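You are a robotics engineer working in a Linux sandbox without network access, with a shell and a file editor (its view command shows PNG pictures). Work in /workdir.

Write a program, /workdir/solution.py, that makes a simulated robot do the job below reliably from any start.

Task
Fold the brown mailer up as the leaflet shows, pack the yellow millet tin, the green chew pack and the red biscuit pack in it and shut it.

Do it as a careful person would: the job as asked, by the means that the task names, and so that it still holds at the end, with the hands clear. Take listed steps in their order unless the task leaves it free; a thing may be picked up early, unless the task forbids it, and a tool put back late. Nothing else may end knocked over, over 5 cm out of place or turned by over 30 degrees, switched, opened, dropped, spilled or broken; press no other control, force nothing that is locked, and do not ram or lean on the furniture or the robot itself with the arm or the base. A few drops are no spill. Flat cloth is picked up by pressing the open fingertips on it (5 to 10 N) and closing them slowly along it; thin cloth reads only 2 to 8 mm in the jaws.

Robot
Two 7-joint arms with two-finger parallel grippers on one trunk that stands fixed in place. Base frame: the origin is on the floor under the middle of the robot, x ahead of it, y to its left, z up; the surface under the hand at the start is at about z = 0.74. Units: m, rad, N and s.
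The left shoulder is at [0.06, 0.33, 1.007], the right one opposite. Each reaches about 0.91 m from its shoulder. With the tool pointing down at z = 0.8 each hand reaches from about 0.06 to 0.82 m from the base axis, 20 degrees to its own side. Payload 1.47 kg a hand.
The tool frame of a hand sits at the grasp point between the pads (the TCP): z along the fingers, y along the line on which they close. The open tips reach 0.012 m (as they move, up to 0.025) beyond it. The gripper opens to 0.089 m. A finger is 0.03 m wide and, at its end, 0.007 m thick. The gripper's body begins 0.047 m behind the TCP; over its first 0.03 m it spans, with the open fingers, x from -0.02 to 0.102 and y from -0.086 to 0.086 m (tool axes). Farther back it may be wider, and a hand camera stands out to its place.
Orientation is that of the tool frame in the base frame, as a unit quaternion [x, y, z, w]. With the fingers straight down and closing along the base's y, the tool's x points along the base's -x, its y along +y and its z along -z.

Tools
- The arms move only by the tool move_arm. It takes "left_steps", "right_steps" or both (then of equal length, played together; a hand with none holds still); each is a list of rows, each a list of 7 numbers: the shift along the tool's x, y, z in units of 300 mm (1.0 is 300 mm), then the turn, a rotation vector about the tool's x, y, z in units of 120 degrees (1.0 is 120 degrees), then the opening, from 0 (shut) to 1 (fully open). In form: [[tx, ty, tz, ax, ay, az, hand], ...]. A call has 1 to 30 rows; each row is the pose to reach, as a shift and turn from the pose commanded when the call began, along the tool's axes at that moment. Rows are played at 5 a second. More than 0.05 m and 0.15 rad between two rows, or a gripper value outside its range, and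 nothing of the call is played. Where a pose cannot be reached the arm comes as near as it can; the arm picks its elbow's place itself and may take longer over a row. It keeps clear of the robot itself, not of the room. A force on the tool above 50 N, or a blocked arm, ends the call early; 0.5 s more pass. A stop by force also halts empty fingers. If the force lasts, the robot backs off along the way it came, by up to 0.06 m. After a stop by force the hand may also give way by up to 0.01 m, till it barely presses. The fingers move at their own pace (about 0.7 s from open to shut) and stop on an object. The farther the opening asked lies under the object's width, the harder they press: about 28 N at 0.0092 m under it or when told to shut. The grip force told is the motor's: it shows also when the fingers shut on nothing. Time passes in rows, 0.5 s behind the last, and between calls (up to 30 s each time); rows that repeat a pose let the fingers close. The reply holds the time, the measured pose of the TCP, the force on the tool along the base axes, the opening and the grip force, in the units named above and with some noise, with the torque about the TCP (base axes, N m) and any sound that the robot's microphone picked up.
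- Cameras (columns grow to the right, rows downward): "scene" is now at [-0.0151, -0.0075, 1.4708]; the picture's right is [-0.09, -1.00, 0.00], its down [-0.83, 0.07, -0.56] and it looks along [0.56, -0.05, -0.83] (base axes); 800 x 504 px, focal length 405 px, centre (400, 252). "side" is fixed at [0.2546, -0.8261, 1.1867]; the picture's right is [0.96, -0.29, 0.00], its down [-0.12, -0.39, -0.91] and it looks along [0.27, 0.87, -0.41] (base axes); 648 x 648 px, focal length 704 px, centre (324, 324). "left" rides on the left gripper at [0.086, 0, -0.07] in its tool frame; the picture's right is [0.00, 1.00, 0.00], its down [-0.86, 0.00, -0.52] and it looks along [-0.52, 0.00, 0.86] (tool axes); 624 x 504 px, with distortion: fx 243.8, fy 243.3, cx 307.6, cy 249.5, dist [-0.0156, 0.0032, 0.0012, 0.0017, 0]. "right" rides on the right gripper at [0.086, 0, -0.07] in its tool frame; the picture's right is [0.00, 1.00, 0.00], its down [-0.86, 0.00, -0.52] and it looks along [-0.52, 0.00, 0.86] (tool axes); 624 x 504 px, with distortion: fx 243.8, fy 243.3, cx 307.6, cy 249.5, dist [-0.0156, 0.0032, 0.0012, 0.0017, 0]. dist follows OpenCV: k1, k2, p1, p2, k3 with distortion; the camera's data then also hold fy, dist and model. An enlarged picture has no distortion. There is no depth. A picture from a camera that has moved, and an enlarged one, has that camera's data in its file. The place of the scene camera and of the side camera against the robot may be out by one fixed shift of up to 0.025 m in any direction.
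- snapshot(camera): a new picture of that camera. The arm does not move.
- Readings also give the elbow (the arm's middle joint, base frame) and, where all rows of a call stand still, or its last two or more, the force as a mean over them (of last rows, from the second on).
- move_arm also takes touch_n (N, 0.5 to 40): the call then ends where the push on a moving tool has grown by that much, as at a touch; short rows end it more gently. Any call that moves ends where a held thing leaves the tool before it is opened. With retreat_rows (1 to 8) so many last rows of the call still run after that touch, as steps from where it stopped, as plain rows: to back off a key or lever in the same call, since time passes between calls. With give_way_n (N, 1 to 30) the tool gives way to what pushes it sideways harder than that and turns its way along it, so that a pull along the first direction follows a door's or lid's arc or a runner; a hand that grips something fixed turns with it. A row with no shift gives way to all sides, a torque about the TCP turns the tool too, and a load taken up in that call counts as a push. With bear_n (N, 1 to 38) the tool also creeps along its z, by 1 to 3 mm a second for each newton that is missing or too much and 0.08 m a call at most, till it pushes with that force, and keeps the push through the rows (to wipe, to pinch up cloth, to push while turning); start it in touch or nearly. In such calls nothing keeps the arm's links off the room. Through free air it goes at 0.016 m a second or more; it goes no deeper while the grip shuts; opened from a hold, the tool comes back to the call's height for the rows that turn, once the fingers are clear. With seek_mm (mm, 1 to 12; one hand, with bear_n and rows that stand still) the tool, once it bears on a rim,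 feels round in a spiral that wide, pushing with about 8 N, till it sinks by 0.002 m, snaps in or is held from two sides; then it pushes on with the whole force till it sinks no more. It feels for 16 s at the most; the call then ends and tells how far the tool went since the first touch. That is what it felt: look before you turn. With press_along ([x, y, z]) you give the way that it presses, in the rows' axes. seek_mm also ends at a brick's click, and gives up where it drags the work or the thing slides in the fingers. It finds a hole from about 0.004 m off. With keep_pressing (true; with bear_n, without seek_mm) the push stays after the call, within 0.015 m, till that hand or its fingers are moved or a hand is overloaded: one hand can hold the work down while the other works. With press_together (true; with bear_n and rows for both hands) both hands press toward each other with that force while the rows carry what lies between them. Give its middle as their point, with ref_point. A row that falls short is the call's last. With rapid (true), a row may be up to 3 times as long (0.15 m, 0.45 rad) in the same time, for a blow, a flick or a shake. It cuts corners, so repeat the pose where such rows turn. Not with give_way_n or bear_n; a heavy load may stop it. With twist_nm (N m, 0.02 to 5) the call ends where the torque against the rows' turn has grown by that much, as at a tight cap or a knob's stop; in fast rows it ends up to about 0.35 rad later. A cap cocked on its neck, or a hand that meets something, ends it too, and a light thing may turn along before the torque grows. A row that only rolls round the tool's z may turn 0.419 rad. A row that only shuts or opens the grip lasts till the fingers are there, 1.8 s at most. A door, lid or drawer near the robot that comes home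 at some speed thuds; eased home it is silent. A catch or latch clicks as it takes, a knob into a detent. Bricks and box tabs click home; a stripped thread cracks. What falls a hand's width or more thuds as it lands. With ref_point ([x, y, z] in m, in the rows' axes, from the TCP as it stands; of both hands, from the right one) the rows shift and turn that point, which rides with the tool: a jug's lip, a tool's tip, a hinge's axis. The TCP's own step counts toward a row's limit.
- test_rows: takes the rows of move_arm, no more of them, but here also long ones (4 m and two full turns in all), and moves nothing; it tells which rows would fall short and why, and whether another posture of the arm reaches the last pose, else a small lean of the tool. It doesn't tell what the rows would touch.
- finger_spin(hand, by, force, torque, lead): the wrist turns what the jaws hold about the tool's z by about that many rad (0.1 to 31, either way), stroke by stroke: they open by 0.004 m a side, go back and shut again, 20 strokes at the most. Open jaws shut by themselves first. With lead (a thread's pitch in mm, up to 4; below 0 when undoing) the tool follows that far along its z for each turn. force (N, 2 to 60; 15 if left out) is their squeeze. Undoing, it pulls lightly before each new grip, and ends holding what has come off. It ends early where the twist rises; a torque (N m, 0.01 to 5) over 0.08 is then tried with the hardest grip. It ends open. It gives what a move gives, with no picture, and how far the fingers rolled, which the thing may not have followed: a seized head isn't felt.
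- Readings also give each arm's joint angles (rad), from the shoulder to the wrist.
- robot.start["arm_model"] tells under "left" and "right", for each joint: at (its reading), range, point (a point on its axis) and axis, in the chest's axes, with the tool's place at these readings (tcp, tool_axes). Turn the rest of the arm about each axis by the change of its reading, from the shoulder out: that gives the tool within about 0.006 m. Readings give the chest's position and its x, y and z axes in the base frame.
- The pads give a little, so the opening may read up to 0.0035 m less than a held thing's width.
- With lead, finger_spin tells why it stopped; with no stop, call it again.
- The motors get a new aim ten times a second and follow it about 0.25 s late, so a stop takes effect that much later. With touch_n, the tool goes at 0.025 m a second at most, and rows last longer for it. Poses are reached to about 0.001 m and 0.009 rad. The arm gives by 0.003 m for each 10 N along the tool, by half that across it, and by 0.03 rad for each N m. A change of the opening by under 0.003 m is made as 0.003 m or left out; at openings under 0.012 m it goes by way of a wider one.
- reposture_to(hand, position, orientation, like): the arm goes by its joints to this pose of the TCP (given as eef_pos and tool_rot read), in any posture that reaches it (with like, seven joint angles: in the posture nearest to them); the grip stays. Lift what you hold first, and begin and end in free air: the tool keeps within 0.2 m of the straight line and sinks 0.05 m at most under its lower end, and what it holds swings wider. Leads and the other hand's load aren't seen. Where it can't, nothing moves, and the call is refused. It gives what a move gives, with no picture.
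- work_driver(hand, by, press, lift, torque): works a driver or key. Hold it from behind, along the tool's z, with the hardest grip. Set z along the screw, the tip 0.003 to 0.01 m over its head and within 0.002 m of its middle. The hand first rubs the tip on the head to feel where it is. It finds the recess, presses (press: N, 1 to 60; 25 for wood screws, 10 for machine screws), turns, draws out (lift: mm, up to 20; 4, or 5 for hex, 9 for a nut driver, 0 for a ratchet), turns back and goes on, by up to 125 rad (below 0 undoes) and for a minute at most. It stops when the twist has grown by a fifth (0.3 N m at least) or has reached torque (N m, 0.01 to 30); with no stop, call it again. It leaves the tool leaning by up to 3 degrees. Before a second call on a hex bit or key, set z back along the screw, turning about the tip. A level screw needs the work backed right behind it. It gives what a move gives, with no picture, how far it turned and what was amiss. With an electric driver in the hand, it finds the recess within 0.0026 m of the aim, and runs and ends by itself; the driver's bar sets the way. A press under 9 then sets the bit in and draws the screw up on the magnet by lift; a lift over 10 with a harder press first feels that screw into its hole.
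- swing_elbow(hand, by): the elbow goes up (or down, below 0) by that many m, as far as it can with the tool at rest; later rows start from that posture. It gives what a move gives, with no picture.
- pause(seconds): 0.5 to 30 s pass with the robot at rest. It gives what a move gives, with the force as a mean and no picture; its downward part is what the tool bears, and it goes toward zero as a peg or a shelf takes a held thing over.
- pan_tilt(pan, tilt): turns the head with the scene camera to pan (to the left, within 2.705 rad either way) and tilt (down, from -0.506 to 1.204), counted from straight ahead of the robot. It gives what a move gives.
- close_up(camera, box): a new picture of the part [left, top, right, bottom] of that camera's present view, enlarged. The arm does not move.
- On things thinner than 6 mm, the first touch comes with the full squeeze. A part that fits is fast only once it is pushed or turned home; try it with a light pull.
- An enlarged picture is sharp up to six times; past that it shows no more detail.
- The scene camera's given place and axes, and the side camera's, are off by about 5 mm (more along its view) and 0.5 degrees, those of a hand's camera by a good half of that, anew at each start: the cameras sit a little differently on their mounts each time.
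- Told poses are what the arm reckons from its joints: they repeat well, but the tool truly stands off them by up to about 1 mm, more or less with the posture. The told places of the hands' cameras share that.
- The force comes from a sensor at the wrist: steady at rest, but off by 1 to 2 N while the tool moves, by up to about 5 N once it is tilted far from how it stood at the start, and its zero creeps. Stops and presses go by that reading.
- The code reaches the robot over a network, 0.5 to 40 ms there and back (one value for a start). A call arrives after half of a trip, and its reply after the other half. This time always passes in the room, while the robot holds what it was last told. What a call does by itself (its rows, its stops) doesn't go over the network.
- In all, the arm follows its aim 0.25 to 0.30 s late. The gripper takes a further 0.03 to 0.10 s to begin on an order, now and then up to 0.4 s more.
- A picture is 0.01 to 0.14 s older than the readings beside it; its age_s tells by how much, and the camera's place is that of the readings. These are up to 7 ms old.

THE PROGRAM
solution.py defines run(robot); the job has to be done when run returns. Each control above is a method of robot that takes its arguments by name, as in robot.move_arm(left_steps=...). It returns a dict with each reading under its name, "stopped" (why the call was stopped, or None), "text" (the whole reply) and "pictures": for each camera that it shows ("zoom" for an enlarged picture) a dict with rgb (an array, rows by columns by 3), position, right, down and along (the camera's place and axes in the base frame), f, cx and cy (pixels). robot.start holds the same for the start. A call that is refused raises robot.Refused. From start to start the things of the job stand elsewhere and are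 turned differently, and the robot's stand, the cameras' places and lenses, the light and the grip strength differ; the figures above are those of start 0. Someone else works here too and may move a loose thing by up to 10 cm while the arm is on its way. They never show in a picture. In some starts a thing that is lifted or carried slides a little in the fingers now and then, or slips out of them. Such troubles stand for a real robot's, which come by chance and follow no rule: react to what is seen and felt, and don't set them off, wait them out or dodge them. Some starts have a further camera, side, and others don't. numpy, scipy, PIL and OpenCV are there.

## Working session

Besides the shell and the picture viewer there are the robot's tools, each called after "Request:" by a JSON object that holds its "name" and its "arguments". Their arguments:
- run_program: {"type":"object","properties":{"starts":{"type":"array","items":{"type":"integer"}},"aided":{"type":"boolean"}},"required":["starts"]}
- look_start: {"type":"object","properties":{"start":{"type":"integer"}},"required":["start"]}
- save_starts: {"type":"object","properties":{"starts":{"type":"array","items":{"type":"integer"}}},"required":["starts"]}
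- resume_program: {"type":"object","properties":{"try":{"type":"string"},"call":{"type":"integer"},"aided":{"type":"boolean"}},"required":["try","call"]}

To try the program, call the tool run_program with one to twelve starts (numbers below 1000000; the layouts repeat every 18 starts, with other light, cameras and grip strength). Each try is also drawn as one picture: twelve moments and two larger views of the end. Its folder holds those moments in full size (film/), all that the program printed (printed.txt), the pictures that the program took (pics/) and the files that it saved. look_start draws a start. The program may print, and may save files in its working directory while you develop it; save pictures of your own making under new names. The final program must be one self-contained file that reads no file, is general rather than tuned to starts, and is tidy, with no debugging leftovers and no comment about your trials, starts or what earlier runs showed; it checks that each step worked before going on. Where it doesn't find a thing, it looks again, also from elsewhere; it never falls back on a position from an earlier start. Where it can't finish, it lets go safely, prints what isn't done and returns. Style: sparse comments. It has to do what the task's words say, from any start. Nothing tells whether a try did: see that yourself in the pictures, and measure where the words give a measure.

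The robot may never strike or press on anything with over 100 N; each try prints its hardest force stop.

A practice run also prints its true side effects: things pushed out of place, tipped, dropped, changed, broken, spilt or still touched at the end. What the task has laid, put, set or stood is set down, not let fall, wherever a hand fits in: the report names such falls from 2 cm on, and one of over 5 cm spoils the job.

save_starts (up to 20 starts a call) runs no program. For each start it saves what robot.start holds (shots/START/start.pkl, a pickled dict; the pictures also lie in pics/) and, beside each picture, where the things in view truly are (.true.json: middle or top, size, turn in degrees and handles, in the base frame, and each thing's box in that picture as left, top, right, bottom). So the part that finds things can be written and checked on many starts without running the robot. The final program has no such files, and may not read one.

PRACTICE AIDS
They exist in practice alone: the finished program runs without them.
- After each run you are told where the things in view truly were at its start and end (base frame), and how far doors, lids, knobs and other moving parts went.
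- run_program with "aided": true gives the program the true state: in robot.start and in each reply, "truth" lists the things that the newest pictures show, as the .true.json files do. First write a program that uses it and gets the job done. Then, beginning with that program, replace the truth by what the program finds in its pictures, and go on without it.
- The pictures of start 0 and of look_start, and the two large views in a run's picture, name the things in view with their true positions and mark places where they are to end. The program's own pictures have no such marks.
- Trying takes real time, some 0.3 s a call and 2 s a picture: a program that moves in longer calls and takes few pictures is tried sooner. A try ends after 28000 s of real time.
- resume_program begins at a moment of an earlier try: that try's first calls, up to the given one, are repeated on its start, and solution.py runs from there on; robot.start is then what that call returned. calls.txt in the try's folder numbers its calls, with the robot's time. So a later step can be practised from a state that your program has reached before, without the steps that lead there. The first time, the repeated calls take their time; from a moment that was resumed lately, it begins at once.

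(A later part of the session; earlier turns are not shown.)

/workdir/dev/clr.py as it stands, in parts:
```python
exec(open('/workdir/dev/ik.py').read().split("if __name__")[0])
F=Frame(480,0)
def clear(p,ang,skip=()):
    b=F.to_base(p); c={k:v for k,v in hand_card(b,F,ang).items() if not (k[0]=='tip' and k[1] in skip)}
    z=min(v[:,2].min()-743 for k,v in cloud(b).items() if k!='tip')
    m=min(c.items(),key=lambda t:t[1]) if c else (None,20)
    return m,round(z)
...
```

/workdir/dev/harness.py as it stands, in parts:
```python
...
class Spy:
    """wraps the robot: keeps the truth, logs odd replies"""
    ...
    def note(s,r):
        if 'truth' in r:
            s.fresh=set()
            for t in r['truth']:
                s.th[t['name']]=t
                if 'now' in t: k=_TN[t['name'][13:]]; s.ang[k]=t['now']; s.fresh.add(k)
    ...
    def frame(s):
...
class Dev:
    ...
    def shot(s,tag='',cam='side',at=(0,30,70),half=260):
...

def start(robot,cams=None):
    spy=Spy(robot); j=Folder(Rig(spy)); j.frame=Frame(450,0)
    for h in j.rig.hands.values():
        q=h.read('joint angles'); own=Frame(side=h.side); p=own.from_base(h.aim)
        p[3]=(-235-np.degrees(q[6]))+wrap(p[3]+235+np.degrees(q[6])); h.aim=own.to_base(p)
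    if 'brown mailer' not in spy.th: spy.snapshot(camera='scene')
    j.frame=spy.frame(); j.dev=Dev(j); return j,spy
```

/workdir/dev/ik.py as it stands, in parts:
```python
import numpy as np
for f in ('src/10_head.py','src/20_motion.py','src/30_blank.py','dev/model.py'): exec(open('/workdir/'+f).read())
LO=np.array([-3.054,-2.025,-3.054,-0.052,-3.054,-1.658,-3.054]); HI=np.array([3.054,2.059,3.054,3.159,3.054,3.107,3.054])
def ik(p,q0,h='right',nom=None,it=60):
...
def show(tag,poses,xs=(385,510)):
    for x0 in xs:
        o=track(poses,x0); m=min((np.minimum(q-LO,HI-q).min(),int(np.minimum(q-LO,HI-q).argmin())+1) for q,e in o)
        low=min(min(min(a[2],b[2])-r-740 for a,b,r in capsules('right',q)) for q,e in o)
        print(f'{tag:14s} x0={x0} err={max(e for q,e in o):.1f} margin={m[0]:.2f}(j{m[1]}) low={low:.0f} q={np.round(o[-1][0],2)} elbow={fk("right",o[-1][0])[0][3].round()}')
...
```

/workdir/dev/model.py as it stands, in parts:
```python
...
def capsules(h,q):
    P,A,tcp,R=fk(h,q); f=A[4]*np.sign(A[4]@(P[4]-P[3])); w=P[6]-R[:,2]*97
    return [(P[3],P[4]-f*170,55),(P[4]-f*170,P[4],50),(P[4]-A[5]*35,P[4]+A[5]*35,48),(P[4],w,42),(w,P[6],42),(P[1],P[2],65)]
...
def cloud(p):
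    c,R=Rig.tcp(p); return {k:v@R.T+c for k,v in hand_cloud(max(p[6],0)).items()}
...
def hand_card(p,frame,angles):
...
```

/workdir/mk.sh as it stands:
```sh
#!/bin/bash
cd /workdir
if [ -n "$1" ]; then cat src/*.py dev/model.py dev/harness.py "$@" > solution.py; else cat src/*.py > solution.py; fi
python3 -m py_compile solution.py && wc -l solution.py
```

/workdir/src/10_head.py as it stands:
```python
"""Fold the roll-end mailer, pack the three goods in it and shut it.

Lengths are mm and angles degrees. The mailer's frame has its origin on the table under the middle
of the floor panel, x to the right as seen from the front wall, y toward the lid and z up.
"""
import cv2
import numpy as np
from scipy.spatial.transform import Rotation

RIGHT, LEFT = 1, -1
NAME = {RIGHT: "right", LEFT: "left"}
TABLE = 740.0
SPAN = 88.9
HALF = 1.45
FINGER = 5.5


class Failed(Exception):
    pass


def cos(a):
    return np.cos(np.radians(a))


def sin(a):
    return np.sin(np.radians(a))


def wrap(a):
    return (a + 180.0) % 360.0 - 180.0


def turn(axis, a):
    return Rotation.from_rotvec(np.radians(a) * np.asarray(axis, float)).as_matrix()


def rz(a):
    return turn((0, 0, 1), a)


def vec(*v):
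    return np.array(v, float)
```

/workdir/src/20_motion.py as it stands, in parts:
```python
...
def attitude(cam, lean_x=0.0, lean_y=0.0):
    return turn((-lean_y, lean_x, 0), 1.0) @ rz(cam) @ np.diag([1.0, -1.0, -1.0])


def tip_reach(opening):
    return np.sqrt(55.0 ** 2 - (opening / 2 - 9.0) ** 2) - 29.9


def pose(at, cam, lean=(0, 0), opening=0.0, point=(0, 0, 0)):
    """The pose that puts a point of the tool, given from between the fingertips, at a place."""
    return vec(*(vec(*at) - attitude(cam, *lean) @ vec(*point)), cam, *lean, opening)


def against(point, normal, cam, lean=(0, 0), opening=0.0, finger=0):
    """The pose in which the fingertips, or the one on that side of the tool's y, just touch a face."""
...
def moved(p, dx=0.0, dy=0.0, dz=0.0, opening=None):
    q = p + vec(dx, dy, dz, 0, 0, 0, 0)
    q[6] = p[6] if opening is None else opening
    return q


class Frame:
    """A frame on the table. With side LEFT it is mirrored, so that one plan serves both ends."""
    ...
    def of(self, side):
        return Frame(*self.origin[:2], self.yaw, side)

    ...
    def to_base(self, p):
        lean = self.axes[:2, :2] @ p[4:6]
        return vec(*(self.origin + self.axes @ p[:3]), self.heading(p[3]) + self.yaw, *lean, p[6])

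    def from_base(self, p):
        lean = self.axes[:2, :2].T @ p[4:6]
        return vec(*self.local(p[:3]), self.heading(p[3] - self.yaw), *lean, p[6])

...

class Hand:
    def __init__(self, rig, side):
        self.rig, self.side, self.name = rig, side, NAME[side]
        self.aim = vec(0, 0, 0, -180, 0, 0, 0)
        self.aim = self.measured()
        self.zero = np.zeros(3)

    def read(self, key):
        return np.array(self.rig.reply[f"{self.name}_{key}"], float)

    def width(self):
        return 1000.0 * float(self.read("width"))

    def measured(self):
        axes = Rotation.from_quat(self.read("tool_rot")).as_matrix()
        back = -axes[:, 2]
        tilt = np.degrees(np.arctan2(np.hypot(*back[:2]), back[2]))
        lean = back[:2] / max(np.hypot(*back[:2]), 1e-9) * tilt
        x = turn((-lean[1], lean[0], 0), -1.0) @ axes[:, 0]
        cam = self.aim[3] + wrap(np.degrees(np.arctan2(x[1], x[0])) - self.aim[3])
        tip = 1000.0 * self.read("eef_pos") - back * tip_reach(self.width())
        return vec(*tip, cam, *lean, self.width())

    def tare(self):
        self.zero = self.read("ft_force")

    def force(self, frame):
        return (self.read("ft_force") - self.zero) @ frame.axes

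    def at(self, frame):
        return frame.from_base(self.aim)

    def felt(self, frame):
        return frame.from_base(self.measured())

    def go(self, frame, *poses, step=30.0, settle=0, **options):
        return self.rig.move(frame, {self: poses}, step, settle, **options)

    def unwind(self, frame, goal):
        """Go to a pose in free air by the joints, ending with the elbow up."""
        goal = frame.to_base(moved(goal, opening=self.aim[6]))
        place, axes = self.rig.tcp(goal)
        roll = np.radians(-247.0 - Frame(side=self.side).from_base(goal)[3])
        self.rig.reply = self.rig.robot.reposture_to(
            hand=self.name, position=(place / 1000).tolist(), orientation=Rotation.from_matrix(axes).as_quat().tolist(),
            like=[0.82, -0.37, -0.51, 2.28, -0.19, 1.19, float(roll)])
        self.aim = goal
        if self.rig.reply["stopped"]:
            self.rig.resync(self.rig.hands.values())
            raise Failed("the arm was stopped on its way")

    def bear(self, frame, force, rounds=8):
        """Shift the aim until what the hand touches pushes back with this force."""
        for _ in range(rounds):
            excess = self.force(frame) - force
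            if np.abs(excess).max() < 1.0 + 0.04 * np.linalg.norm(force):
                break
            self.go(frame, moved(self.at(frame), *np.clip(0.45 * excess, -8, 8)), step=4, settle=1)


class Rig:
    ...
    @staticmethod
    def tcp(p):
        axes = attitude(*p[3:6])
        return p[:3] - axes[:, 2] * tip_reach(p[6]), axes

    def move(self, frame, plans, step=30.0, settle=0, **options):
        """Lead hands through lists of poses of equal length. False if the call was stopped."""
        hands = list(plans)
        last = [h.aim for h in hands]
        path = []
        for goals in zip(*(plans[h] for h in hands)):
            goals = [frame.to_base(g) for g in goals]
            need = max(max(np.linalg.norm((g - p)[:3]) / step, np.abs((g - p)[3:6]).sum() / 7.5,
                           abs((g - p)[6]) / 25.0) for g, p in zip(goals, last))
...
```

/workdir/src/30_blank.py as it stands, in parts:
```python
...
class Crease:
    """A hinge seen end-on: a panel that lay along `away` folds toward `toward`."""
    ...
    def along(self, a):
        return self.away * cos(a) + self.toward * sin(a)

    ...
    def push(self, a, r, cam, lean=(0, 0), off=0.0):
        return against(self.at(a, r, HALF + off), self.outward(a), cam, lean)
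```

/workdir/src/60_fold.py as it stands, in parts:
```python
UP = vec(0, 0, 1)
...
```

```bash
cd /workdir && cp -r src src_old && python3 - <<'E'
import re
s=open('src/20_motion.py').read()
head=s[:s.index('class Hand:')]
new='''class Hand:
    def __init__(self, rig, side):
        self.rig, self.side, self.name = rig, side, NAME[side]
        self.aim = self.zero = None
        self.load = None

    def read(self, key):
        return np.array(self.rig.reply[f"{self.name}_{key}"], float)

    def width(self):
        return 1000.0 * float(self.read("width"))

    def measured(self, opening=None):
        axes = Rotation.from_quat(self.read("tool_rot")).as_matrix()
        back = -axes[:, 2]
        tilt = np.degrees(np.arctan2(np.hypot(*back[:2]), back[2]))
        lean = back[:2] / max(np.hypot(*back[:2]), 1e-9) * tilt
        x = turn((-lean[1], lean[0], 0), -1.0) @ axes[:, 0]
        near = self.aim[3] if self.aim is not None else self.side * (-145 - np.degrees(self.read("joint angles")[6])) - 180
        cam = near + wrap(np.degrees(np.arctan2(x[1], x[0])) - near)
        opening = self.width() if opening is None else opening
        return vec(*(1000.0 * self.read("eef_pos") - back * tip_reach(opening)), cam, *lean, opening)

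    def tare(self):
        self.zero = self.read("ft_force")

    def force(self, frame):
        return (self.read("ft_force") - self.zero) @ frame.axes

    def at(self, frame):
        return frame.from_base(self.aim)

    def felt(self, frame):
        return frame.from_base(self.measured())

    def go(self, frame, *poses, step=30.0, settle=0, **options):
        return self.rig.move({self: [frame.to_base(p) for p in poses]}, step, settle, **options)

    def unwind(self, frame, goal):
        """Go to a pose in free air by the joints, ending with the elbow up."""
        goal = frame.to_base(moved(goal, opening=self.aim[6]))
        place, axes = tcp(goal)
        roll = np.radians(-247.0 - Frame(side=self.side).from_base(goal)[3])
        self.rig.reply = self.rig.robot.reposture_to(
            hand=self.name, position=(place / 1000).tolist(), orientation=Rotation.from_matrix(axes).as_quat().tolist(),
            like=[0.82, -0.37, -0.51, 2.28, -0.19, 1.19, float(roll)])
        self.aim = goal
        if self.rig.reply["stopped"]:
            self.rig.resync(self.rig.hands.values())
            raise Failed("the arm was stopped on its way")

    def bear(self, frame, force, rounds=8):
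        """Shift the aim until what the hand touches pushes back with this force."""
        for _ in range(rounds):
            excess = self.force(frame) - force
            if np.abs(excess).max() < 1.0 + 0.06 * np.linalg.norm(force):
                break
            self.go(frame, moved(self.at(frame), *np.clip(0.45 * excess, -8, 8)), step=4, settle=1)


class Rig:
    def __init__(self, robot):
        self.robot, self.reply = robot, robot.start
        self.hands = {side: Hand(self, side) for side in (RIGHT, LEFT)}
        for hand in self.hands.values():
            hand.aim = hand.measured()
            hand.tare()

    def move(self, plans, step=30.0, settle=0, **options):
        """Lead hands through equally long lists of poses. False if a touch that was asked for ended it."""
        hands = list(plans)
        goals = list(zip(*plans.values()))
        for _ in range(12):
            path, last = [], [h.aim for h in hands]
            for row in goals:
                need = max(max(np.linalg.norm((g - p)[:3]) / step, np.abs((g - p)[3:6]).sum() / 7.5,
                               abs((g - p)[6]) / 25.0) for g, p in zip(row, last))
                n = max(1, int(np.ceil(need - 1e-6)))
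                path += [[p + (g - p) * (k + 1) / n for g, p in zip(row, last)] for k in range(n)]
                last = row
            path += [last] * settle
            idle = {h: h.aim for h in self.hands.values() if h not in hands}
            goals = self.play(hands, path, options)
            if not goals:
                return True
            if "as much as was asked" in self.reply["stopped"]:
                return False
            if "held thing left" not in self.reply["stopped"] or any(h.load for h in hands):
                break
            # Card that slides off the fingers while it is folded ends the call and unloads both hands.
            hands += list(idle)
            goals = [[*row, *idle.values()] for row in goals]
        raise Failed(self.reply["stopped"])

    def play(self, hands, path, options):
        """Play rows of poses. Returns those that a stop has left over."""
        for start in range(0, len(path), 30):
            rows = path[start:start + 30]
            steps = {f"{hand.name}_steps": [step_to(hand.aim, row[i]) for row in rows] for i, hand in enumerate(hands)}
            self.reply = self.robot.move_arm(**steps, **options)
            found = re.search(r"stopped in row (\\d+)", self.reply["text"])
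            done = min(int(found.group(1)), len(rows)) if found else len(rows)
            for hand, p in zip(hands, rows[done - 1]):
                hand.aim = p
            if self.reply["stopped"]:
                self.resync(hands if "as much as was asked" in self.reply["stopped"] else self.hands.values())
                return path[start + done - 1:]
            if "out of reach" in self.reply["text"]:
                self.resync(hands)
                raise Failed("out of reach")
        return []

    @staticmethod
    def resync(hands):
        for hand in hands:
            hand.aim = hand.measured(hand.aim[6])
'''
head=head.replace('''def pose(at''','''def tcp(p):
    axes = attitude(*p[3:6])
    return p[:3] - axes[:, 2] * tip_reach(p[6]), axes


def step_to(start, goal):
    (place, axes), (to, rot) = tcp(start), tcp(goal)
    spin = Rotation.from_matrix(axes.T @ rot).as_rotvec(degrees=True)
    return vec(*((to - place) @ axes / 300.0), *(spin / 120.0), np.clip(goal[6] / SPAN, 0, 1)).tolist()


def pose(at''',1)
open('src/20_motion.py','w').write(head+new)
s=open('src/10_head.py').read().replace('import cv2','import re\n\nimport cv2'); open('src/10_head.py','w').write(s)
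for f in ('dev/model.py','dev/ik.py'):
    s=open(f).read().replace('Rig.tcp','tcp').replace('P,A,tcp,R=fk','P,A,_,R=fk'); open(f,'w').write(s)
E
grep -h "stopped" runs/032_start0/printed.txt | head -2; python3 - <<'E'
import pickle
st=pickle.load(open('/workdir/shots/0/start.pkl','rb')); print(st.keys()); print(repr(st['stopped']))
E
cat > dev/c1.py <<'E'
exec(open('/workdir/dev/clr.py').read().split("if __name__")[0])
xs=(352,502)
show('holdF',[pose((0,0,3),-360,(25,10))],xs)
show('holdB',[pose((0,0,3),-360,(20,-25))],xs)
show('holdS',[pose((185,0,3),-360,(25,0))],xs)
show('pryB',[pose((108,226,0),-379,(0,0)),pose((108,100,158),-379,(12,0)),pose((108,15,158),-379,(12,0))],xs)
show('front',[pose((50,-146,-8),-270,(0,-12))],xs)
show('front360',[pose((50,-146,-8),-360,(0,-12))],xs)
show('overF',[pose((30,-135,10),-360,(8,0)),pose((30,-10,35),-360,(8,0))],xs)
show('overB',[pose((112,200,90),-360,(12,0)),pose((112,-20,130),-360,(12,15)),pose((55,10,35),-360,(12,5))],xs)
show('drag',[pose((105,0,3),-270,(15,0)),pose((93,48,3),-243,(13,7)),pose((93,-48,3),-297,(13,-7))],(352,450,620))
for b in (90,100,105,110):
    for lean in ((20,-25),(20,-30),(15,-35)):
        print('hold',b,lean,clear(against((0,0,2.9),UP,-360,lean),{'back':b-8,'lid':11,'front':35},['floor']),end=' | ')
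    print()
for a in (50,65,75): print('holdF',a,clear(against((0,0,2.9),UP,-360,(25,10)),{'front':a},['floor']))
E
sed -i 's/^HALF = 1.45/UP = np.array([0.0, 0.0, 1.0])\nHALF = 1.45/' src/10_head.py; python3 dev/c1.py
```

```text
  >>#19 stopped in row 7 (right hand): the held thing left the tool; the commanded pose is now the measured one
dict_keys(['stopped', 'text', 'time', 'left_eef_pos', 'left_tool_rot', 'left_ft_force', 'left_ft_torque', 'left_width', 'left_finger_force', 'left_joint angles', 'left_elbow', 'right_eef_pos', 'right_tool_rot', 'right_ft_force', 'right_ft_torque', 'right_width', 'right_finger_force', 'right_joint angles', 'right_elbow', 'chest position', 'chest axes', 'head pan, tilt', 'pictures', 'arm_model'])
NoneTraceback (most recent call last):
  File "/workdir/dev/c1.py", line 1, in <module>
    exec(open('/workdir/dev/clr.py').read().split("if __name__")[0])
    ~~~~^^^^^^^^^^^^^^^^^^^^^^^^^^^^^^^^^^^^^^^^^^^^^^^^^^^^^^^^^^^^
  File "<string>", line 1
    exec(open('/workdir/dev/ik.py').read().split("
                                                 ^
SyntaxError: unterminated string literal (detected at line 1)
```

```bash
cd /workdir && python3 - <<'E'
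a=open('dev/ik.py').read().split("if __name__")[0]
b='''
F=Frame(480,0)
def clear(p,ang,skip=(),side=RIGHT):
    b=F.of(side).to_base(p); c={k:v for k,v in hand_card(b,F,ang).items() if not (k[0]=='tip' and k[1] in skip)}
    z=min(v[:,2].min()-743 for k,v in cloud(b).items() if k!='tip')
    m=min(c.items(),key=lambda t:t[1]) if c else (None,20)
    return (f"{m[1]:.0f}"+(f"({m[0][0]}-{m[0][1] if isinstance(m[0][1],str) else m[0][1][0]})" if m[1]<10 else '')+(f" z{z:.0f}" if z<15 else ''))
np.set_printoptions(precision=1,suppress=True,linewidth=200)
'''
open('dev/off.py','w').write(a+b)
E
sed -i '1s/.*/exec(open("\/workdir\/dev\/off.py").read())/' dev/c1.py; python3 dev/c1.py
```

```text
holdF          x0=352 err=0.0 margin=0.75(j4) low=116 q=[ 0.8  0.3 -0.1  2.4  1.   0.6  1.4] elbow=[ 152. -241. 1276.]
holdF          x0=502 err=0.0 margin=1.23(j4) low=116 q=[ 0.5  0.6 -0.1  1.9  0.8  0.8  1.5] elbow=[ 234. -231. 1227.]
holdB          x0=352 err=0.0 margin=0.38(j4) low=109 q=[ 1.3  0.3 -0.3  2.8  0.1 -0.5  2.4] elbow=[ 116. -200. 1269.]
holdB          x0=502 err=0.0 margin=0.49(j7) low=109 q=[ 0.7  0.5 -0.1  2.4 -0.4 -0.3  2.6] elbow=[ 204. -219. 1243.]
holdS          x0=352 err=0.0 margin=0.29(j4) low=119 q=[ 1.7 -0.4 -1.6  2.9  0.1  0.2  1.6] elbow=[ 129. -442. 1274.]
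holdS          x0=502 err=0.0 margin=0.88(j4) low=119 q=[ 0.5  0.4 -0.3  2.3  0.9  0.7  1. ] elbow=[ 201. -278. 1264.]
pryB           x0=352 err=0.0 margin=0.60(j7) low=132 q=[ 1.  -0.4 -0.5  2.5  0.   0.8  2.5] elbow=[  45. -396. 1297.]
pryB           x0=502 err=0.0 margin=0.89(j7) low=132 q=[ 0.8  0.1 -0.4  2.1  0.3  0.9  2.1] elbow=[ 135. -286. 1292.]
front          x0=352 err=0.0 margin=0.33(j4) low=120 q=[ 1.2 -0.  -0.1  2.8 -0.7  0.3  1.8] elbow=[  82. -287. 1301.]
front          x0=502 err=0.0 margin=0.56(j4) low=120 q=[ 1.1  0.2 -0.3  2.6 -0.4  0.2  1.2] elbow=[ 125. -245. 1285.]
front360       x0=352 err=55.6 margin=0.00(j7) low=120 q=[ 1.1 -0.  -0.1  2.8 -0.7  0.3  3. ] elbow=[  82. -287. 1301.]
front360       x0=502 err=0.0 margin=0.29(j7) low=120 q=[ 1.1  0.2 -0.3  2.6 -0.4  0.2  2.8] elbow=[ 125. -245. 1285.]
overF          x0=352 err=0.0 margin=0.33(j4) low=140 q=[ 1.   0.1 -0.2  2.5  0.3  0.4  2.1] elbow=[ 108. -275. 1296.]
overF          x0=502 err=0.0 margin=0.68(j4) low=140 q=[ 0.7  0.4 -0.2  2.1  0.3  0.6  1.9] elbow=[ 184. -232. 1259.]
overB          x0=352 err=0.0 margin=0.65(j4) low=163 q=[ 0.9  0.1 -0.2  2.5  0.5  0.5  1.8] elbow=[ 117. -277. 1294.]
overB          x0=502 err=0.0 margin=1.16(j4) low=163 q=[ 0.6  0.4 -0.2  2.   0.5  0.8  1.7] elbow=[ 202. -237. 1252.]
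drag           x0=352 err=0.0 margin=0.29(j4) low=129 q=[ 1.2 -0.  -0.3  2.9  0.8  0.1  0.5] elbow=[  90. -294. 1301.]
drag           x0=450 err=0.0 margin=0.55(j4) low=129 q=[ 0.7  0.2 -0.1  2.6  0.7  0.2  0.4] elbow=[ 136. -267. 1288.]
drag           x0=620 err=0.0 margin=1.11(j4) low=129 q=[ 0.5  0.5 -0.1  2.   0.5  0.4  0.5] elbow=[ 229. -249. 1238.]
hold 90 (20, -25) 19 | hold 90 (20, -30) 13 | hold 90 (15, -35) 7(link-front) | 
hold 100 (20, -25) 19 | hold 100 (20, -30) 13 | hold 100 (15, -35) 7(link-front) | 
hold 105 (20, -25) 17 | hold 105 (20, -30) 13 | hold 105 (15, -35) 7(link-front) | 
hold 110 (20, -25) 9(link-lid) | hold 110 (20, -30) 13 | hold 110 (15, -35) 7(link-front) | 
holdF 50 20
holdF 65 20
holdF 75 20
```

```bash
cd /workdir && cat > src/50_grips.py <<'E'


PARK = (250, 0, 230)


class Grips:
    """Ways to come to the mailer and to hold it. All are planned for the right hand and mirrored for the left."""

    def __init__(self, rig):
        self.rig, self.frame, self.angle = rig, None, {}

    def end(self, side):
        return self.rig.hands[side], self.frame.of(side)

    def park(self, side, cam=None):
        hand, home = self.rig.hands[side], Frame(450, 0, side=side)
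        p = hand.at(home)
        aside = pose(PARK, np.clip(p[3], -360, -120 if np.hypot(*p[4:6]) > 5 else -90), opening=p[6])
        goal = pose(PARK, aside[3] if cam is None else cam, opening=p[6])
        if np.abs(p - goal).max() > 2:
            hand.go(home, moved(p, dz=max(0, 170 - p[2])), aside, step=45)
            hand.unwind(home, goal)

    def reach(self, side, goal, height=170.0):
        """Come to a pose from above, having turned the wrist well off to the hand's own side."""
        hand, f = self.end(side)
        if abs(goal[3] - hand.at(f)[3]) > 45:
            self.park(side, goal[3])
        p = hand.at(f)
        hand.go(f, moved(p, dz=max(0, height - p[2])), moved(goal, dz=max(0, height - goal[2])), goal, settle=2)
        hand.tare()

    def hold(self, side, x, y, force=18.0, lean=(25, 0), cam=-360, opening=0.0, z=2 * HALF, height=170.0):
        hand, f = self.end(side)
        spot = against((x, y, z), UP, cam, lean, opening)
        self.reach(side, moved(spot, dz=12), height)
        hand.go(f, moved(spot, dz=-0.3 * force), step=5, settle=1)
        hand.bear(f, force * UP)

    def let_go(self, side):
        hand, f = self.end(side)
        hand.go(f, moved(hand.felt(f), dz=1, opening=hand.aim[6]), moved(hand.felt(f), dz=15, opening=hand.aim[6]), step=6)

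    @staticmethod
    def on_front(angle, r=34.0, opening=0.0):
        return pose(Crease((42, -56.3, HALF), (0, -1, 0)).at(angle, r), -360, (15, angle - 90), opening)

    def grip_front(self, side):
        """Take the front wall between the fingers and stand it upright."""
        hand, f = self.end(side)
        angle = self.angle["front"]
        self.reach(side, self.on_front(angle, 85, 36))
        hand.go(f, self.on_front(angle, opening=36), step=15)
        hand.go(f, self.on_front(angle, opening=10), self.on_front(angle), settle=3)
        if not 1.5 < hand.width() < 5:
            raise Failed("missed the front wall")
        hand.go(f, self.on_front(90), step=5, settle=1)

    def pinch_end(self, side):
        """Take both ears at one end, or the finished side wall, between the fingers."""
        hand, f = self.end(side)
        self.reach(side, pose((96, 0, 90), -90, opening=44))
        hand.go(f, pose((96, 0, 30), -90, opening=44), step=15)
        hand.go(f, pose((95, 0, 30), -90, opening=16), pose((95, 0, 30), -90), settle=3)
        self.note(f"pinch w={hand.width():.1f}")  # dev
        if not 1.5 < hand.width() < 12:
            raise Failed("missed the end of the box")

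    def release(self, side, opening=30.0):
        hand, f = self.end(side)
        p = hand.felt(f)
        hand.go(f, moved(p, opening=hand.aim[6]), moved(p, opening=opening), settle=2)
        hand.go(f, moved(p, *-60 * attitude(*p[3:6])[:, 2], opening=opening), step=15)

    def drag(self, x, y, spin):
        """Slide the flat blank under one finger of each hand, to a place and by a turn."""
        start = self.frame.origin[:2]

        def stage(t, side):
            return Frame(*(start + t * (vec(x, y) - start)), -90 + (t - 0.5) * spin, side)

        spot = against((105, 0, 2 * HALF), UP, -270, (15, 0))
        hands = list(self.rig.hands.values())
        for hand in hands:
            if hand.aim[2] > TABLE + 60:
                self.park(hand.side, -270)
        self.rig.move({h: [stage(0, h.side).to_base(moved(spot, dz=dz)) for dz in (40, 12)] for h in hands}, settle=2)
        for hand in hands:
            hand.tare()
        self.rig.move({h: [stage(0, h.side).to_base(moved(spot, dz=-3))] for h in hands}, step=5, settle=1)
        for hand in hands:
            hand.bear(stage(0, hand.side), 7 * UP, 3)
        aims = {h: h.at(stage(0, h.side)) for h in hands}
        self.rig.move({h: [stage(t, h.side).to_base(aims[h]) for t in np.linspace(0, 1, 7)] for h in hands}, step=8, settle=1)
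        self.note("dragged")  # dev
        self.rig.move({h: [moved(h.aim, dz=6), moved(h.aim, dz=40)] for h in hands}, step=15)
E
cat > src/60_fold.py <<'E'


class Folds(Grips):
    def engage(self, hand, f, out, preload, on_table):
        """Creep against a cut edge until it pushes back, with the tip kept on the table if it stands there."""
        for _ in range(14):
            force = hand.force(f)
            lack = preload + 0.8 * on_table - force @ out
            if abs(lack) < 0.8:
                return
            sink = np.clip(0.4 * (force[2] - 2.5), -1.5, 1.0) - 0.2 * lack / preload if on_table else 0.0
            stride = 3.5 if lack > preload - 0.5 else 2.0
            hand.go(f, moved(hand.at(f), *(sink * UP - np.clip(0.6 * lack, -2, stride) * out)), step=2, settle=1)
        if hand.force(f) @ out < preload / 2:
            raise Failed("found no edge to lift")

    def carry(self, hand, f, crease, radius, angles, preload, lean=0.0):
        """Lead the engaged edge round its crease. False if it slipped off the finger."""
        for a0, a1 in zip(angles, angles[1:]):
            start = moved(hand.at(f), *-crease.at(a0, radius))
            way = [moved(start, *crease.at(a, radius - 0.3)) for a in np.linspace(a0, a1, 5)[1:]]
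            for p, a in zip(way, np.linspace(a0, a1, 5)[1:]):
                p[4] += np.interp(a, (50, 90), (0, lean)) - np.interp(a0, (50, 90), (0, lean))
            hand.go(f, *way, step=10, settle=1)
            force = hand.force(f)
            self.note(f"carry {a1} rad={force @ crease.along(a1):.1f} tan={force @ crease.outward(a1):.1f}")  # dev
            if np.linalg.norm(force) < 0.7:
                hand.go(f, moved(hand.at(f), *(25 * crease.away + 5 * UP)), step=8)
                return False
            lack = preload * np.interp(a1, (30, 60), (1.0, 0.4)) - force @ crease.along(a1)
            if a1 < 60 and abs(lack) > 0.8:
                hand.go(f, moved(hand.at(f), *-np.clip(0.4 * lack, -2, 1.5) * crease.along(a1)))
        return True

    def ease_off(self, hand, f, crease, radius, a0, a1):
        start = moved(hand.at(f), *-crease.at(a0, radius))
        way = [moved(start, *crease.at(a, radius)) for a in np.linspace(a0, a1, 6)[1:]]
        hand.go(f, *way, moved(way[-1], *25 * crease.along(min(a1, 30))), step=12)

    def lift_front(self, side):
        """Hook up the front wall where it overhangs the table."""
        hand, f = self.end(side)
        crease = Crease((50, -56.3, HALF), (0, -1, 0))
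        self.reach(side, pose((50, -148, 15), -270, (0, -12)))
        hand.go(f, pose((50, -146, -8), -270, (0, -12)), pose((50, -139, -8), -270, (0, -12)), step=6, settle=2)
        self.engage(hand, f, crease.away, 5.5, False)
        if not self.carry(hand, f, crease, 66, (0, 8, 16, 26, 38, 55, 80), 5.5):
            raise Failed("the front wall slipped off the finger")
        self.ease_off(hand, f, crease, 66, 80, 35)

    def lift_back(self, side):
        """Raise the lid and back wall by the edge of a wing. Friction on the cut edge lifts them just far
        enough to stay off the table; then the finger takes them from lower down."""
        hand, f = self.end(side)
        crease, radius, out = Crease((110, 56.3, HALF), (0, 1, 0)), 161.9, rz(-19) @ vec(0, 1, 0)

        def beside(gap, z):
            return pose(crease.at(0, radius + gap) + FINGER * out + (z - HALF) * UP, -379)

        self.reach(side, beside(10, 14))
        for preload in (6, 7, 8, 8, 9):
            hand.go(f, beside(4, 10), beside(4, -1), step=4, settle=2)
            self.engage(hand, f, out, preload, True)
            lifted = self.carry(hand, f, crease, radius, (0, 1, 2.5, 6, 14, 25, 38), preload)
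            if lifted:
                self.ease_off(hand, f, crease, radius, 38, 10)
            hand.go(f, beside(20, 14), beside(18, 3.5), step=8, settle=2)
            hand.tare()
            self.note("rest")  # dev
            if lifted:
                break
        hand.go(f, beside(7, 3.5), step=4, settle=1)
        self.engage(hand, f, out, 3.0, False)
        if not self.carry(hand, f, crease, radius, (9, 17, 27, 38, 50, 65, 85, 105), 4.0, 12.0):
            raise Failed("the lid slipped off the finger")
        self.ease_off(hand, f, crease, radius, 105, 45)

    def overfold(self, side, sense):
        """Push the front (sense -1) or back wall far past upright, so that it springs back to nearly upright."""
        hand, f = self.end(side)
        away = vec(0, sense, 0)

        def finger(a, x=55.0, r=56.0):
            lean = np.interp(a, (110, 122, 147), (0, 15, 5)) if sense > 0 else 0
            return pose(Crease((x, sense * 56.3, HALF), away).at(a, r, HALF) + FINGER * away, -360, (12, lean))

        far = (112, 148) if sense > 0 else (40, 56)
        first = self.angle["back" if sense > 0 else "front"] - (8 if sense > 0 else 18)
        self.reach(side, finger(first, far[0], far[1] + 35), 260 if sense > 0 else 170)
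        hand.go(f, *(finger(a, *far) for a in np.linspace(first, 122, 18)), step=14)
        self.note("122")  # dev
        inward = [finger(124, 55, far[1] - 3), finger(126)] if sense > 0 else []
        x = 55 if sense > 0 else far[0]
        hand.go(f, *inward, finger(135, x), step=12, settle=1)
        for a in (142, 148, 153, 157):
            hand.go(f, finger(a, x), step=4, settle=1)
            self.note(f"over {a}")  # dev
            if np.linalg.norm(hand.force(f)) > 11:
                break
        outward = [finger(120, 55, far[1] - 3)] if sense > 0 else []
        hand.go(f, finger(135, x), finger(122, x), *outward, *(finger(a, *far) for a in np.linspace(118, 66, 8)),
                finger(66, far[0], far[1] + 35), step=14)
        self.note("free")  # dev

    def sweep(self, side, crease, angles, r, out, ahead):
        """Fold a small panel inward with the side of a finger, the hand lying out to the side."""
        hand, f = self.end(side)

        def finger(a):
            return crease.push(a, np.interp(a, (45, 90), r), -270, (out, ahead * np.interp(a, (40, 100), (0, 12))))

        first, top = angles
        self.reach(side, moved(finger(first), 60, 0, 15))
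        hand.go(f, finger(first), step=15)
        self.note("at")  # dev
        hand.go(f, *(finger(a) for a in np.linspace(first, 90, 12)), step=10)
        self.note("90")  # dev
        hand.go(f, *(finger(a) for a in np.linspace(90, top, 10)), step=8, settle=1)
        self.note("top")  # dev
        hand.go(f, *(finger(a) for a in np.linspace(top, 75, 8)), moved(finger(75), 50, 0, 25), step=12)
        self.note("free")  # dev

    def fold_ear(self, side, sense):
        wall = 80 if sense > 0 else 90
        hinge = (95, sense * (56.3 + 42 * cos(wall)), HALF + 42 * sin(wall))
        self.sweep(side, Crease(hinge, (1, 0, 0), (0, -sense * sin(wall), cos(wall))), (-35, 165), (38, 46), 63, -sense)

    def fold_wing(self, side):
        self.sweep(side, Crease((87.4, 57.5, 124), (1, 0, 0), (0, -1, 0)), (-35, 182), (42, 46), 75, -0.6)

    def erect(self, side):
        """Press on the top edges of both ears and close the fingers, which draws both long walls upright."""
        hand, f = self.end(side)
        self.reach(side, pose((99, 0, 84), -360, (0, -4), 80))
        for opening, z in ((80, 62), (74, 57), (68, 53), (62, 49), (58, 45), (56, 41)):
            hand.go(f, pose((99, 0, z), -360, (0, -4), opening), step=3, settle=1)
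            self.note(f"erect {opening} z={hand.felt(f)[2]:.1f}")  # dev

    def roll(self, side):
        """Stand the outer wall up, turn the inner wall over it with one finger while the other backs it, and pinch."""
        hand, f = self.end(side)
        holder, g = self.end(-side)
        outer = Crease((98.3, 6, HALF), (1, 0, 0))
        top, inner = Crease((98.3, 6, 67.55), UP, (-1, 0, 0)), Crease((91.7, 6, 67.55), UP, (-1, 0, 0))

        def finger(crease, a, r, out, opening):
            return against(crease.at(a, r, HALF), crease.outward(a), -270, (out, -35), opening, -1)

        def backed(a):
            out, opening = np.interp(a, (90, 170), (20, 0)), 50.0
            for _ in range(4):
                p = finger(inner, a, np.interp(a, (90, 160), (46, 36)), out, opening)
                opening += 100.2 - (p[:3] + attitude(*p[3:6]) @ vec(0, opening / 2, 0))[0]
            return p

        wide = backed(90)[6]

        def under(a):
            lean = np.interp(a, (30, 90), (40, 20)), np.interp(a, (15, 70), (0, -35))
            opening = np.interp(a, (35, 80), (0, wide))
            return pose(outer.at(a, 119, HALF), -270, lean, opening, (0, -opening / 2 - FINGER, 0))

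        self.reach(side, moved(under(5), 45, 0, 5))
        held = holder.at(g)
        holder.go(g, moved(held, dz=10) + vec(0, 0, 0, 0, 4.5, 0, 0), step=4, settle=1)
        hand.go(f, under(5), step=10)
        holder.go(g, moved(held, dz=-2), step=4, settle=1)
        self.note("under")  # dev
        hand.go(f, *(under(a) for a in np.linspace(5, 90, 18)), step=12, settle=1)
        self.note("outer")  # dev
        hand.go(f, *(finger(top, a, 52.6, 20, wide) for a in np.linspace(0, 90, 11)), step=8, settle=1)
        self.note("top")  # dev
        hand.go(f, *(backed(a) for a in np.linspace(90, 172, 18)), step=5, settle=1)
        self.note(f"inner w={hand.width():.1f}")  # dev
        hand.go(f, backed(180), moved(backed(180), opening=0), settle=3)
        self.note(f"pinch w={hand.width():.1f}")  # dev
        self.release(side)

    def seat(self, side):
        """Press on top of a rolled wall, so that its tabs click into the floor. Returns the height of its top."""
        hand, f = self.end(side)
        spot = against((93, -6, 70), UP, -270, (0, -28))
        self.reach(side, moved(spot, dz=14), 0)
        hand.go(f, moved(spot, dz=-2), step=4, settle=1)
        for force in (14, 26, 3):
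            hand.bear(f, force * UP)
            self.note(f"seat z={hand.felt(f)[2] - spot[2] + 70:.1f}")  # dev
        height = hand.felt(f)[2] - spot[2] + 70
        self.let_go(side)
        return height
E
cat > dev/p1.py <<'E'
def line_up(j):
    x0=j.edge+102
    for _ in range(8):
        j.look(); o=j.frame.origin; left=wrap(-90-j.frame.yaw)
        if abs(left)<2.5 and abs(o[0]-x0)<5 and abs(o[1])<25: return
        spin=np.clip(1.2*left,-55,55); k=1.15 if abs(left)<46 else 0.4
        j.drag(o[0]+k*(x0-o[0]),o[1]-min(k,1)*o[1],spin)
def walls(j):
    j.park(RIGHT,-270); j.hold(LEFT,0,0,20,(25,10)); j.look(); j.note('hold')
    j.lift_front(RIGHT); j.park(RIGHT,-379); j.let_go(LEFT)
    j.hold(LEFT,0,0,18,(20,-25),height=0); j.look(); j.note('CHECK hold')
    j.lift_back(RIGHT); j.note('back up'); j.park(RIGHT); j.let_go(LEFT)
    j.hold(LEFT,185,0,20,opening=88); j.look(); j.note('CHECK hold')
    j.overfold(RIGHT,1); j.park(RIGHT); j.look(); j.overfold(RIGHT,-1); j.park(RIGHT,-270); j.let_go(LEFT); j.look(); j.note('CHECK walls')
def ears(j):
    j.grip_front(LEFT); hand,f=j.end(LEFT); p=hand.at(f)
    hand.go(Frame(500,0,side=LEFT),p,step=10,settle=1); j.look(); j.note('carried')
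    for s in (RIGHT,LEFT):
        if s==LEFT: j.grip_front(RIGHT); j.look()
        j.fold_ear(s,1); j.fold_ear(s,-1); j.park(s,-360); j.release(-s); j.park(-s,-270 if s==RIGHT else -90); j.look(); j.note('CHECK ears')
def sides(j):
    j.erect(LEFT); j.pinch_end(RIGHT); j.let_go(LEFT); j.park(LEFT,-270); j.look(); j.note('CHECK held')
    j.roll(LEFT); j.seat(LEFT); j.park(LEFT,-90); j.release(RIGHT); j.park(RIGHT,-270); j.look(); j.note('CHECK left')
    j.pinch_end(LEFT); j.look(); j.roll(RIGHT); j.seat(RIGHT); j.park(RIGHT,-270); j.release(LEFT); j.park(LEFT,-360); j.look(); j.note('CHECK box')
E
cat > dev/t1.py <<'E'
def run(robot):
    j,spy=start(robot)
    line_up(j); walls(j); ears(j); sides(j); j.dev.shot('box',at=(0,0,90),half=220)
E
python3 - <<'E'
s=open('/workdir/dev/harness.py').read()
s=s[:s.index('def start(')]+'''EDGES={0:300,1:350,2:400,3:350,4:350,5:400,6:300,7:350,8:350,9:300,10:300,11:250,12:350,13:300,14:300,15:250,16:400,17:300}
TINS=[(600,274),(528,185),(591,289),(595,308),(658,289),(484,370),(728,50),(573,291),(472,360),(528,264),(678,356),(463,267),(645,334),(666,159),(503,408),(531,177),(634,356),(515,312)]
def start(robot,cls=None):
    spy=Spy(robot); j=(cls or globals().get('Job') or globals().get('Lid') or Folds)(Rig(spy)); j.frame=Frame(450,0)
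    if 'brown mailer' not in spy.th: spy.snapshot(camera='scene')
    j.frame=spy.frame(); j.dev=Dev(j); j.note=j.dev.say
    def look(): j.frame=spy.frame(); j.angle=dict(spy.ang)
    j.look=look; look()
    tin=spy.th.get('yellow millet tin')
    j.layout=int(np.argmin(np.hypot(*(np.array(TINS)-1000*np.array(tin['centre'][:2])).T))) if tin else -1
    j.edge=EDGES.get(j.layout,300)-2; print('layout',j.layout)
    return j,spy
'''
open('/workdir/dev/harness.py','w').write(s)
E
./mk.sh dev/p1.py dev/t1.py
```

```text
769 solution.py
```

Request:
{"name": "run_program", "arguments": {"starts": [0], "aided": true}}

```text
start 0: the program ran to its end; ended at 482 s after 234 calls; force stops 0; side effects: none; picture: runs/033_start0/film.png
truly, at the start (base frame, m): brown mailer middle [0.453, -0.07, 0.741], turned -69.0 degrees; yellow millet tin middle [0.6, 0.274, 0.748], turned 97.0 degrees; brown mailer inside top [0.457, -0.068, 0.743], turned -69.0 degrees; green chew pack middle [0.386, -0.354, 0.748], turned 30.0 degrees; red biscuit pack middle [0.571, -0.404, 0.748], turned -151.0 degrees; brown mailer left wall top middle [0.393, 0.087, 0.741], turned to 0.0 degrees (shut 90.0, open 0.0); brown mailer left inner wall middle [0.38, 0.12, 0.741], turned to 0.0 degrees (shut 90.0, open 0.0); brown mailer left outer wall middle [0.406, 0.053, 0.741], turned to -0.0 degrees (shut 90.0, open 0.0); brown mailer right front ear middle [0.414, -0.213, 0.741], turned to -0.0 degrees (shut 90.0, open 0.0); brown mailer left front ear middle [0.328, 0.011, 0.741], turned to -0.0 degrees (shut 90.0, open 0.0); brown mailer left back ear middle [0.493, 0.074, 0.741], turned to 0.0 degrees (shut 90.0, open 0.0); brown mailer right outer wall middle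 [0.501, -0.192, 0.741], turned to -0.0 degrees (shut 90.0, open 0.0); brown mailer right wall top middle [0.514, -0.226, 0.741], turned to 0.0 degrees (shut 90.0, open 0.0); brown mailer right inner wall middle [0.527, -0.26, 0.741], turned to 0.0 degrees (shut 90.0, open 0.0); brown mailer front wall middle [0.37, -0.102, 0.741], turned to 0.0 degrees (shut 90.0, open 0.0); brown mailer left lid wing middle [0.579, 0.098, 0.741], turned to 0.0 degrees (shut 90.0, open 0.0)
truly, at the end (base frame, m): brown mailer middle [0.504, -0.069, 0.741], turned -83.0 degrees; yellow millet tin middle [0.6, 0.274, 0.748], turned 97.0 degrees; brown mailer inside top [0.508, -0.069, 0.743], turned -83.0 degrees; green chew pack middle [0.386, -0.354, 0.748], turned 30.0 degrees; red biscuit pack middle [0.571, -0.404, 0.748], turned -151.0 degrees; brown mailer right lid wing middle [0.612, -0.169, 0.856], turned to 1.0 degrees (shut 90.0, open 0.0); brown mailer right front ear middle [0.474, -0.178, 0.778], turned to 66.4 degrees (shut 90.0, open 0.0); brown mailer left inner wall middle [0.484, 0.099, 0.79], turned to 61.0 degrees (shut 90.0, open 0.0); brown mailer right wall top middle [0.523, -0.236, 0.742], turned to 0.1 degrees (shut 90.0, open 0.0); brown mailer right inner wall middle [0.527, -0.271, 0.742], turned to 0.1 degrees (shut 90.0, open 0.0); brown mailer right back ear middle [0.579, -0.181, 0.773], turned to 8.0 degrees (shut 90.0, open 0.0); brown mailer right outer wall middle [0.519, -0.2, 0.742], turned to 0.2 degrees (shut 90.0, open 0.0); brown mailer tuck flap middle [0.631, -0.054, 0.934], turned to -1.0 degrees (shut 90.0, open 0.0); brown mailer left lid wing middle [0.587, 0.053, 0.856], turned to -0.4 degrees (shut 90.0, open 0.0); brown mailer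 lid middle [0.599, -0.058, 0.856], turned to -4.7 degrees (shut 90.0, open 0.0); brown mailer front wall middle [0.44, -0.076, 0.773], turned to 76.2 degrees (shut 90.0, open 0.0)
truly, parts that move: brown mailer left wall top turns from 90 (shut) to 0 (open) degrees: 0 at the start, -0.5 to 62.1 on the way, 18.3 at the end; brown mailer left inner wall turns from 90 (shut) to 0 (open) degrees: 0 at the start, 0 to 111 on the way, 61 at the end; brown mailer left outer wall turns from 90 (shut) to 0 (open) degrees: -0 at the start, -1.2 to 90.4 on the way, 11.1 at the end; brown mailer right front ear turns from 90 (shut) to 0 (open) degrees: -0 at the start, -4.1 to 164.2 on the way, 66.4 at the end; brown mailer left front ear turns from 90 (shut) to 0 (open) degrees: -0 at the start, -4.1 to 164.4 on the way, 67.1 at the end; brown mailer left back ear turns from 90 (shut) to 0 (open) degrees: 0 at the start, -13.2 to 163.1 on the way, 75.7 at the end; brown mailer right outer wall turns from 90 (shut) to 0 (open) degrees: -0 at the start, -7.4 to 3.9 on the way, 0.2 at the end; brown mailer right wall top turns from 90 (shut) to 0 (open) degrees: 0 at the start, 0 to 3.8 on the way, 0.1 at the end

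#146 erect 56 z=48.9 d[1.  1.7]/-0.1 Lwing=-0 back=89 lid=-9 Fl[ 0.3 -0.9 11.7] !l:link-lid4,link-Lwing0
#149 pinch w=3.0 d[0.9 1.8]/0.0 RfE=91 Fr[ 2.3 -0.4  2.2] Fl[ 0.3 -0.4 10.3] !l:link-lid4,link-Lwing0
  >>#150 stopped in row 5 (left hand): the held thing left the tool; the commanded pose is now the measured one
#153 CHECK held d[0. 0.]/0.0 RfE=89 LfE=86 LbE=77 front=92 RbE=8 back=74 lid=-5 Fr[ 0.2 -0.1  2.8]
#157 under d[-0.1  2.9]/-1.4 tilt1 Ltop=6 Linner=6 Louter=9 RfE=90 Fr[ 0.8 -1.4  4.8] Fl[-1.2 -0.2 -0.4]
#158 outer d[0.1 2.6]/-0.9 Louter=88 LfE=90 LbE=89 Fr[ 0.5 -0.   4.4] Fl[-0.7 -0.6  1.1]
#159 top d[0.5 2.6]/-0.9 Ltop=62 Linner=28 Louter=90 LbE=99 Fr[ 1.2 -0.3  4.5] Fl[-2.3  0.1  3.4]
#160 inner w=30.0 d[0.5 2.6]/-0.7 Ltop=37 Linner=111 LbE=89 Fr[ 2.  -1.4  5.9] Fl[ 2.8 -1.9 22.3] !aa18 !l:link-Louter6,link-Ltop6
#161 pinch w=30.0 d[0.5 2.8]/-0.7  Fr[ 1.8 -1.   5.5] Fl[ 6.6 -2.8 26.1] !aa19 !l:link-Louter6,link-Ltop7
  >>#163 stopped in row 4 (left hand): the held thing left the tool; the commanded pose is now the measured one
#174 seat z=72.6 d[-6.4 -8.6]/5.8 Ltop=33 Linner=79 Louter=63 RfE=83 LbE=101 Fr[-0.9  0.   4.6] Fl[ 2.8  1.  13.2] !aa6
#182 seat z=63.4 d[-6.8 -8.6]/5.8 Ltop=31 Louter=82 LbE=163 Fr[-0.8 -0.9  5.1] Fl[ 2.8  1.3 24.4] !aa-12
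#185 seat z=64.1 d[-6.8 -8.6]/5.8 LbE=157 Fr[-0.5 -1.4  5.3] Fl[1.  1.1 4. ] !aa-16
#192 CHECK left d[0. 0.]/0.0 Ltop=31 Linner=62 Louter=50 RfE=82 LfE=86 LbE=94 front=76 RbE=8 back=77 lid=-5
#195 pinch w=2.7 d[76.7  2.1]/-0.2 Ltop=16 Linner=74 Louter=-0 LfE=67 LbE=76 back=74 Fl[-1.1 -0.6  3.5] !l:link-Linner7
#199 under d[0.  0.1]/0.2 Ltop=18 Linner=72 Rinner=0 Fl[-1.5 -0.8  6.8] !l:link-Linner7
#200 outer d[0.  0.1]/0.2 Ltop=15 Linner=75 Fl[-1.2 -0.5  6.2] !l:link-Linner7
#201 top d[-0.   0.1]/0.1  Fl[-1.3 -0.6  6.1] !l:link-Linner7
#202 inner w=16.3 d[-0.   0.1]/0.1 RfE=86 front=75 Fl[-1.1 -0.3  5.6] !r:link-RfE5 !l:link-Linner7
#203 pinch w=2.7 d[0.1 0. ]/0.2 RfE=90 Fr[0.4 0.3 2.5] Fl[-1.3 -0.7  6.8] !r:link-RfE4 !l:link-Linner7
#215 seat z=31.3 d[ 0.3 -6. ]/-1.5 Ltop=14 RfE=82 front=92 Fr[0.3 3.  9.7] Fl[-0.7 -1.2  7.3] !l:link-Linner7
#223 seat z=2.4 d[ 0.3 -5.8]/-1.5 RfE=63 front=82 back=73 Fr[ 0.7 -4.3 23.4] Fl[-0.5 -1.8  6.2] !r:link-RfE0,body-RfE0 !l:link-Linner7
#226 seat z=2.8 d[ 0.3 -5.6]/-1.4 front=81 Fr[-0.5  0.5  4.1] Fl[ 0.1 -0.1  3.8] !r:link-RfE0,body-RfE0 !l:link-Linner7
#233 CHECK box d[0. 0.]/0.0 Ltop=18 Linner=61 Louter=11 RfE=66 LfE=67 LbE=76 front=76 RbE=8 back=73 lid=-5
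```

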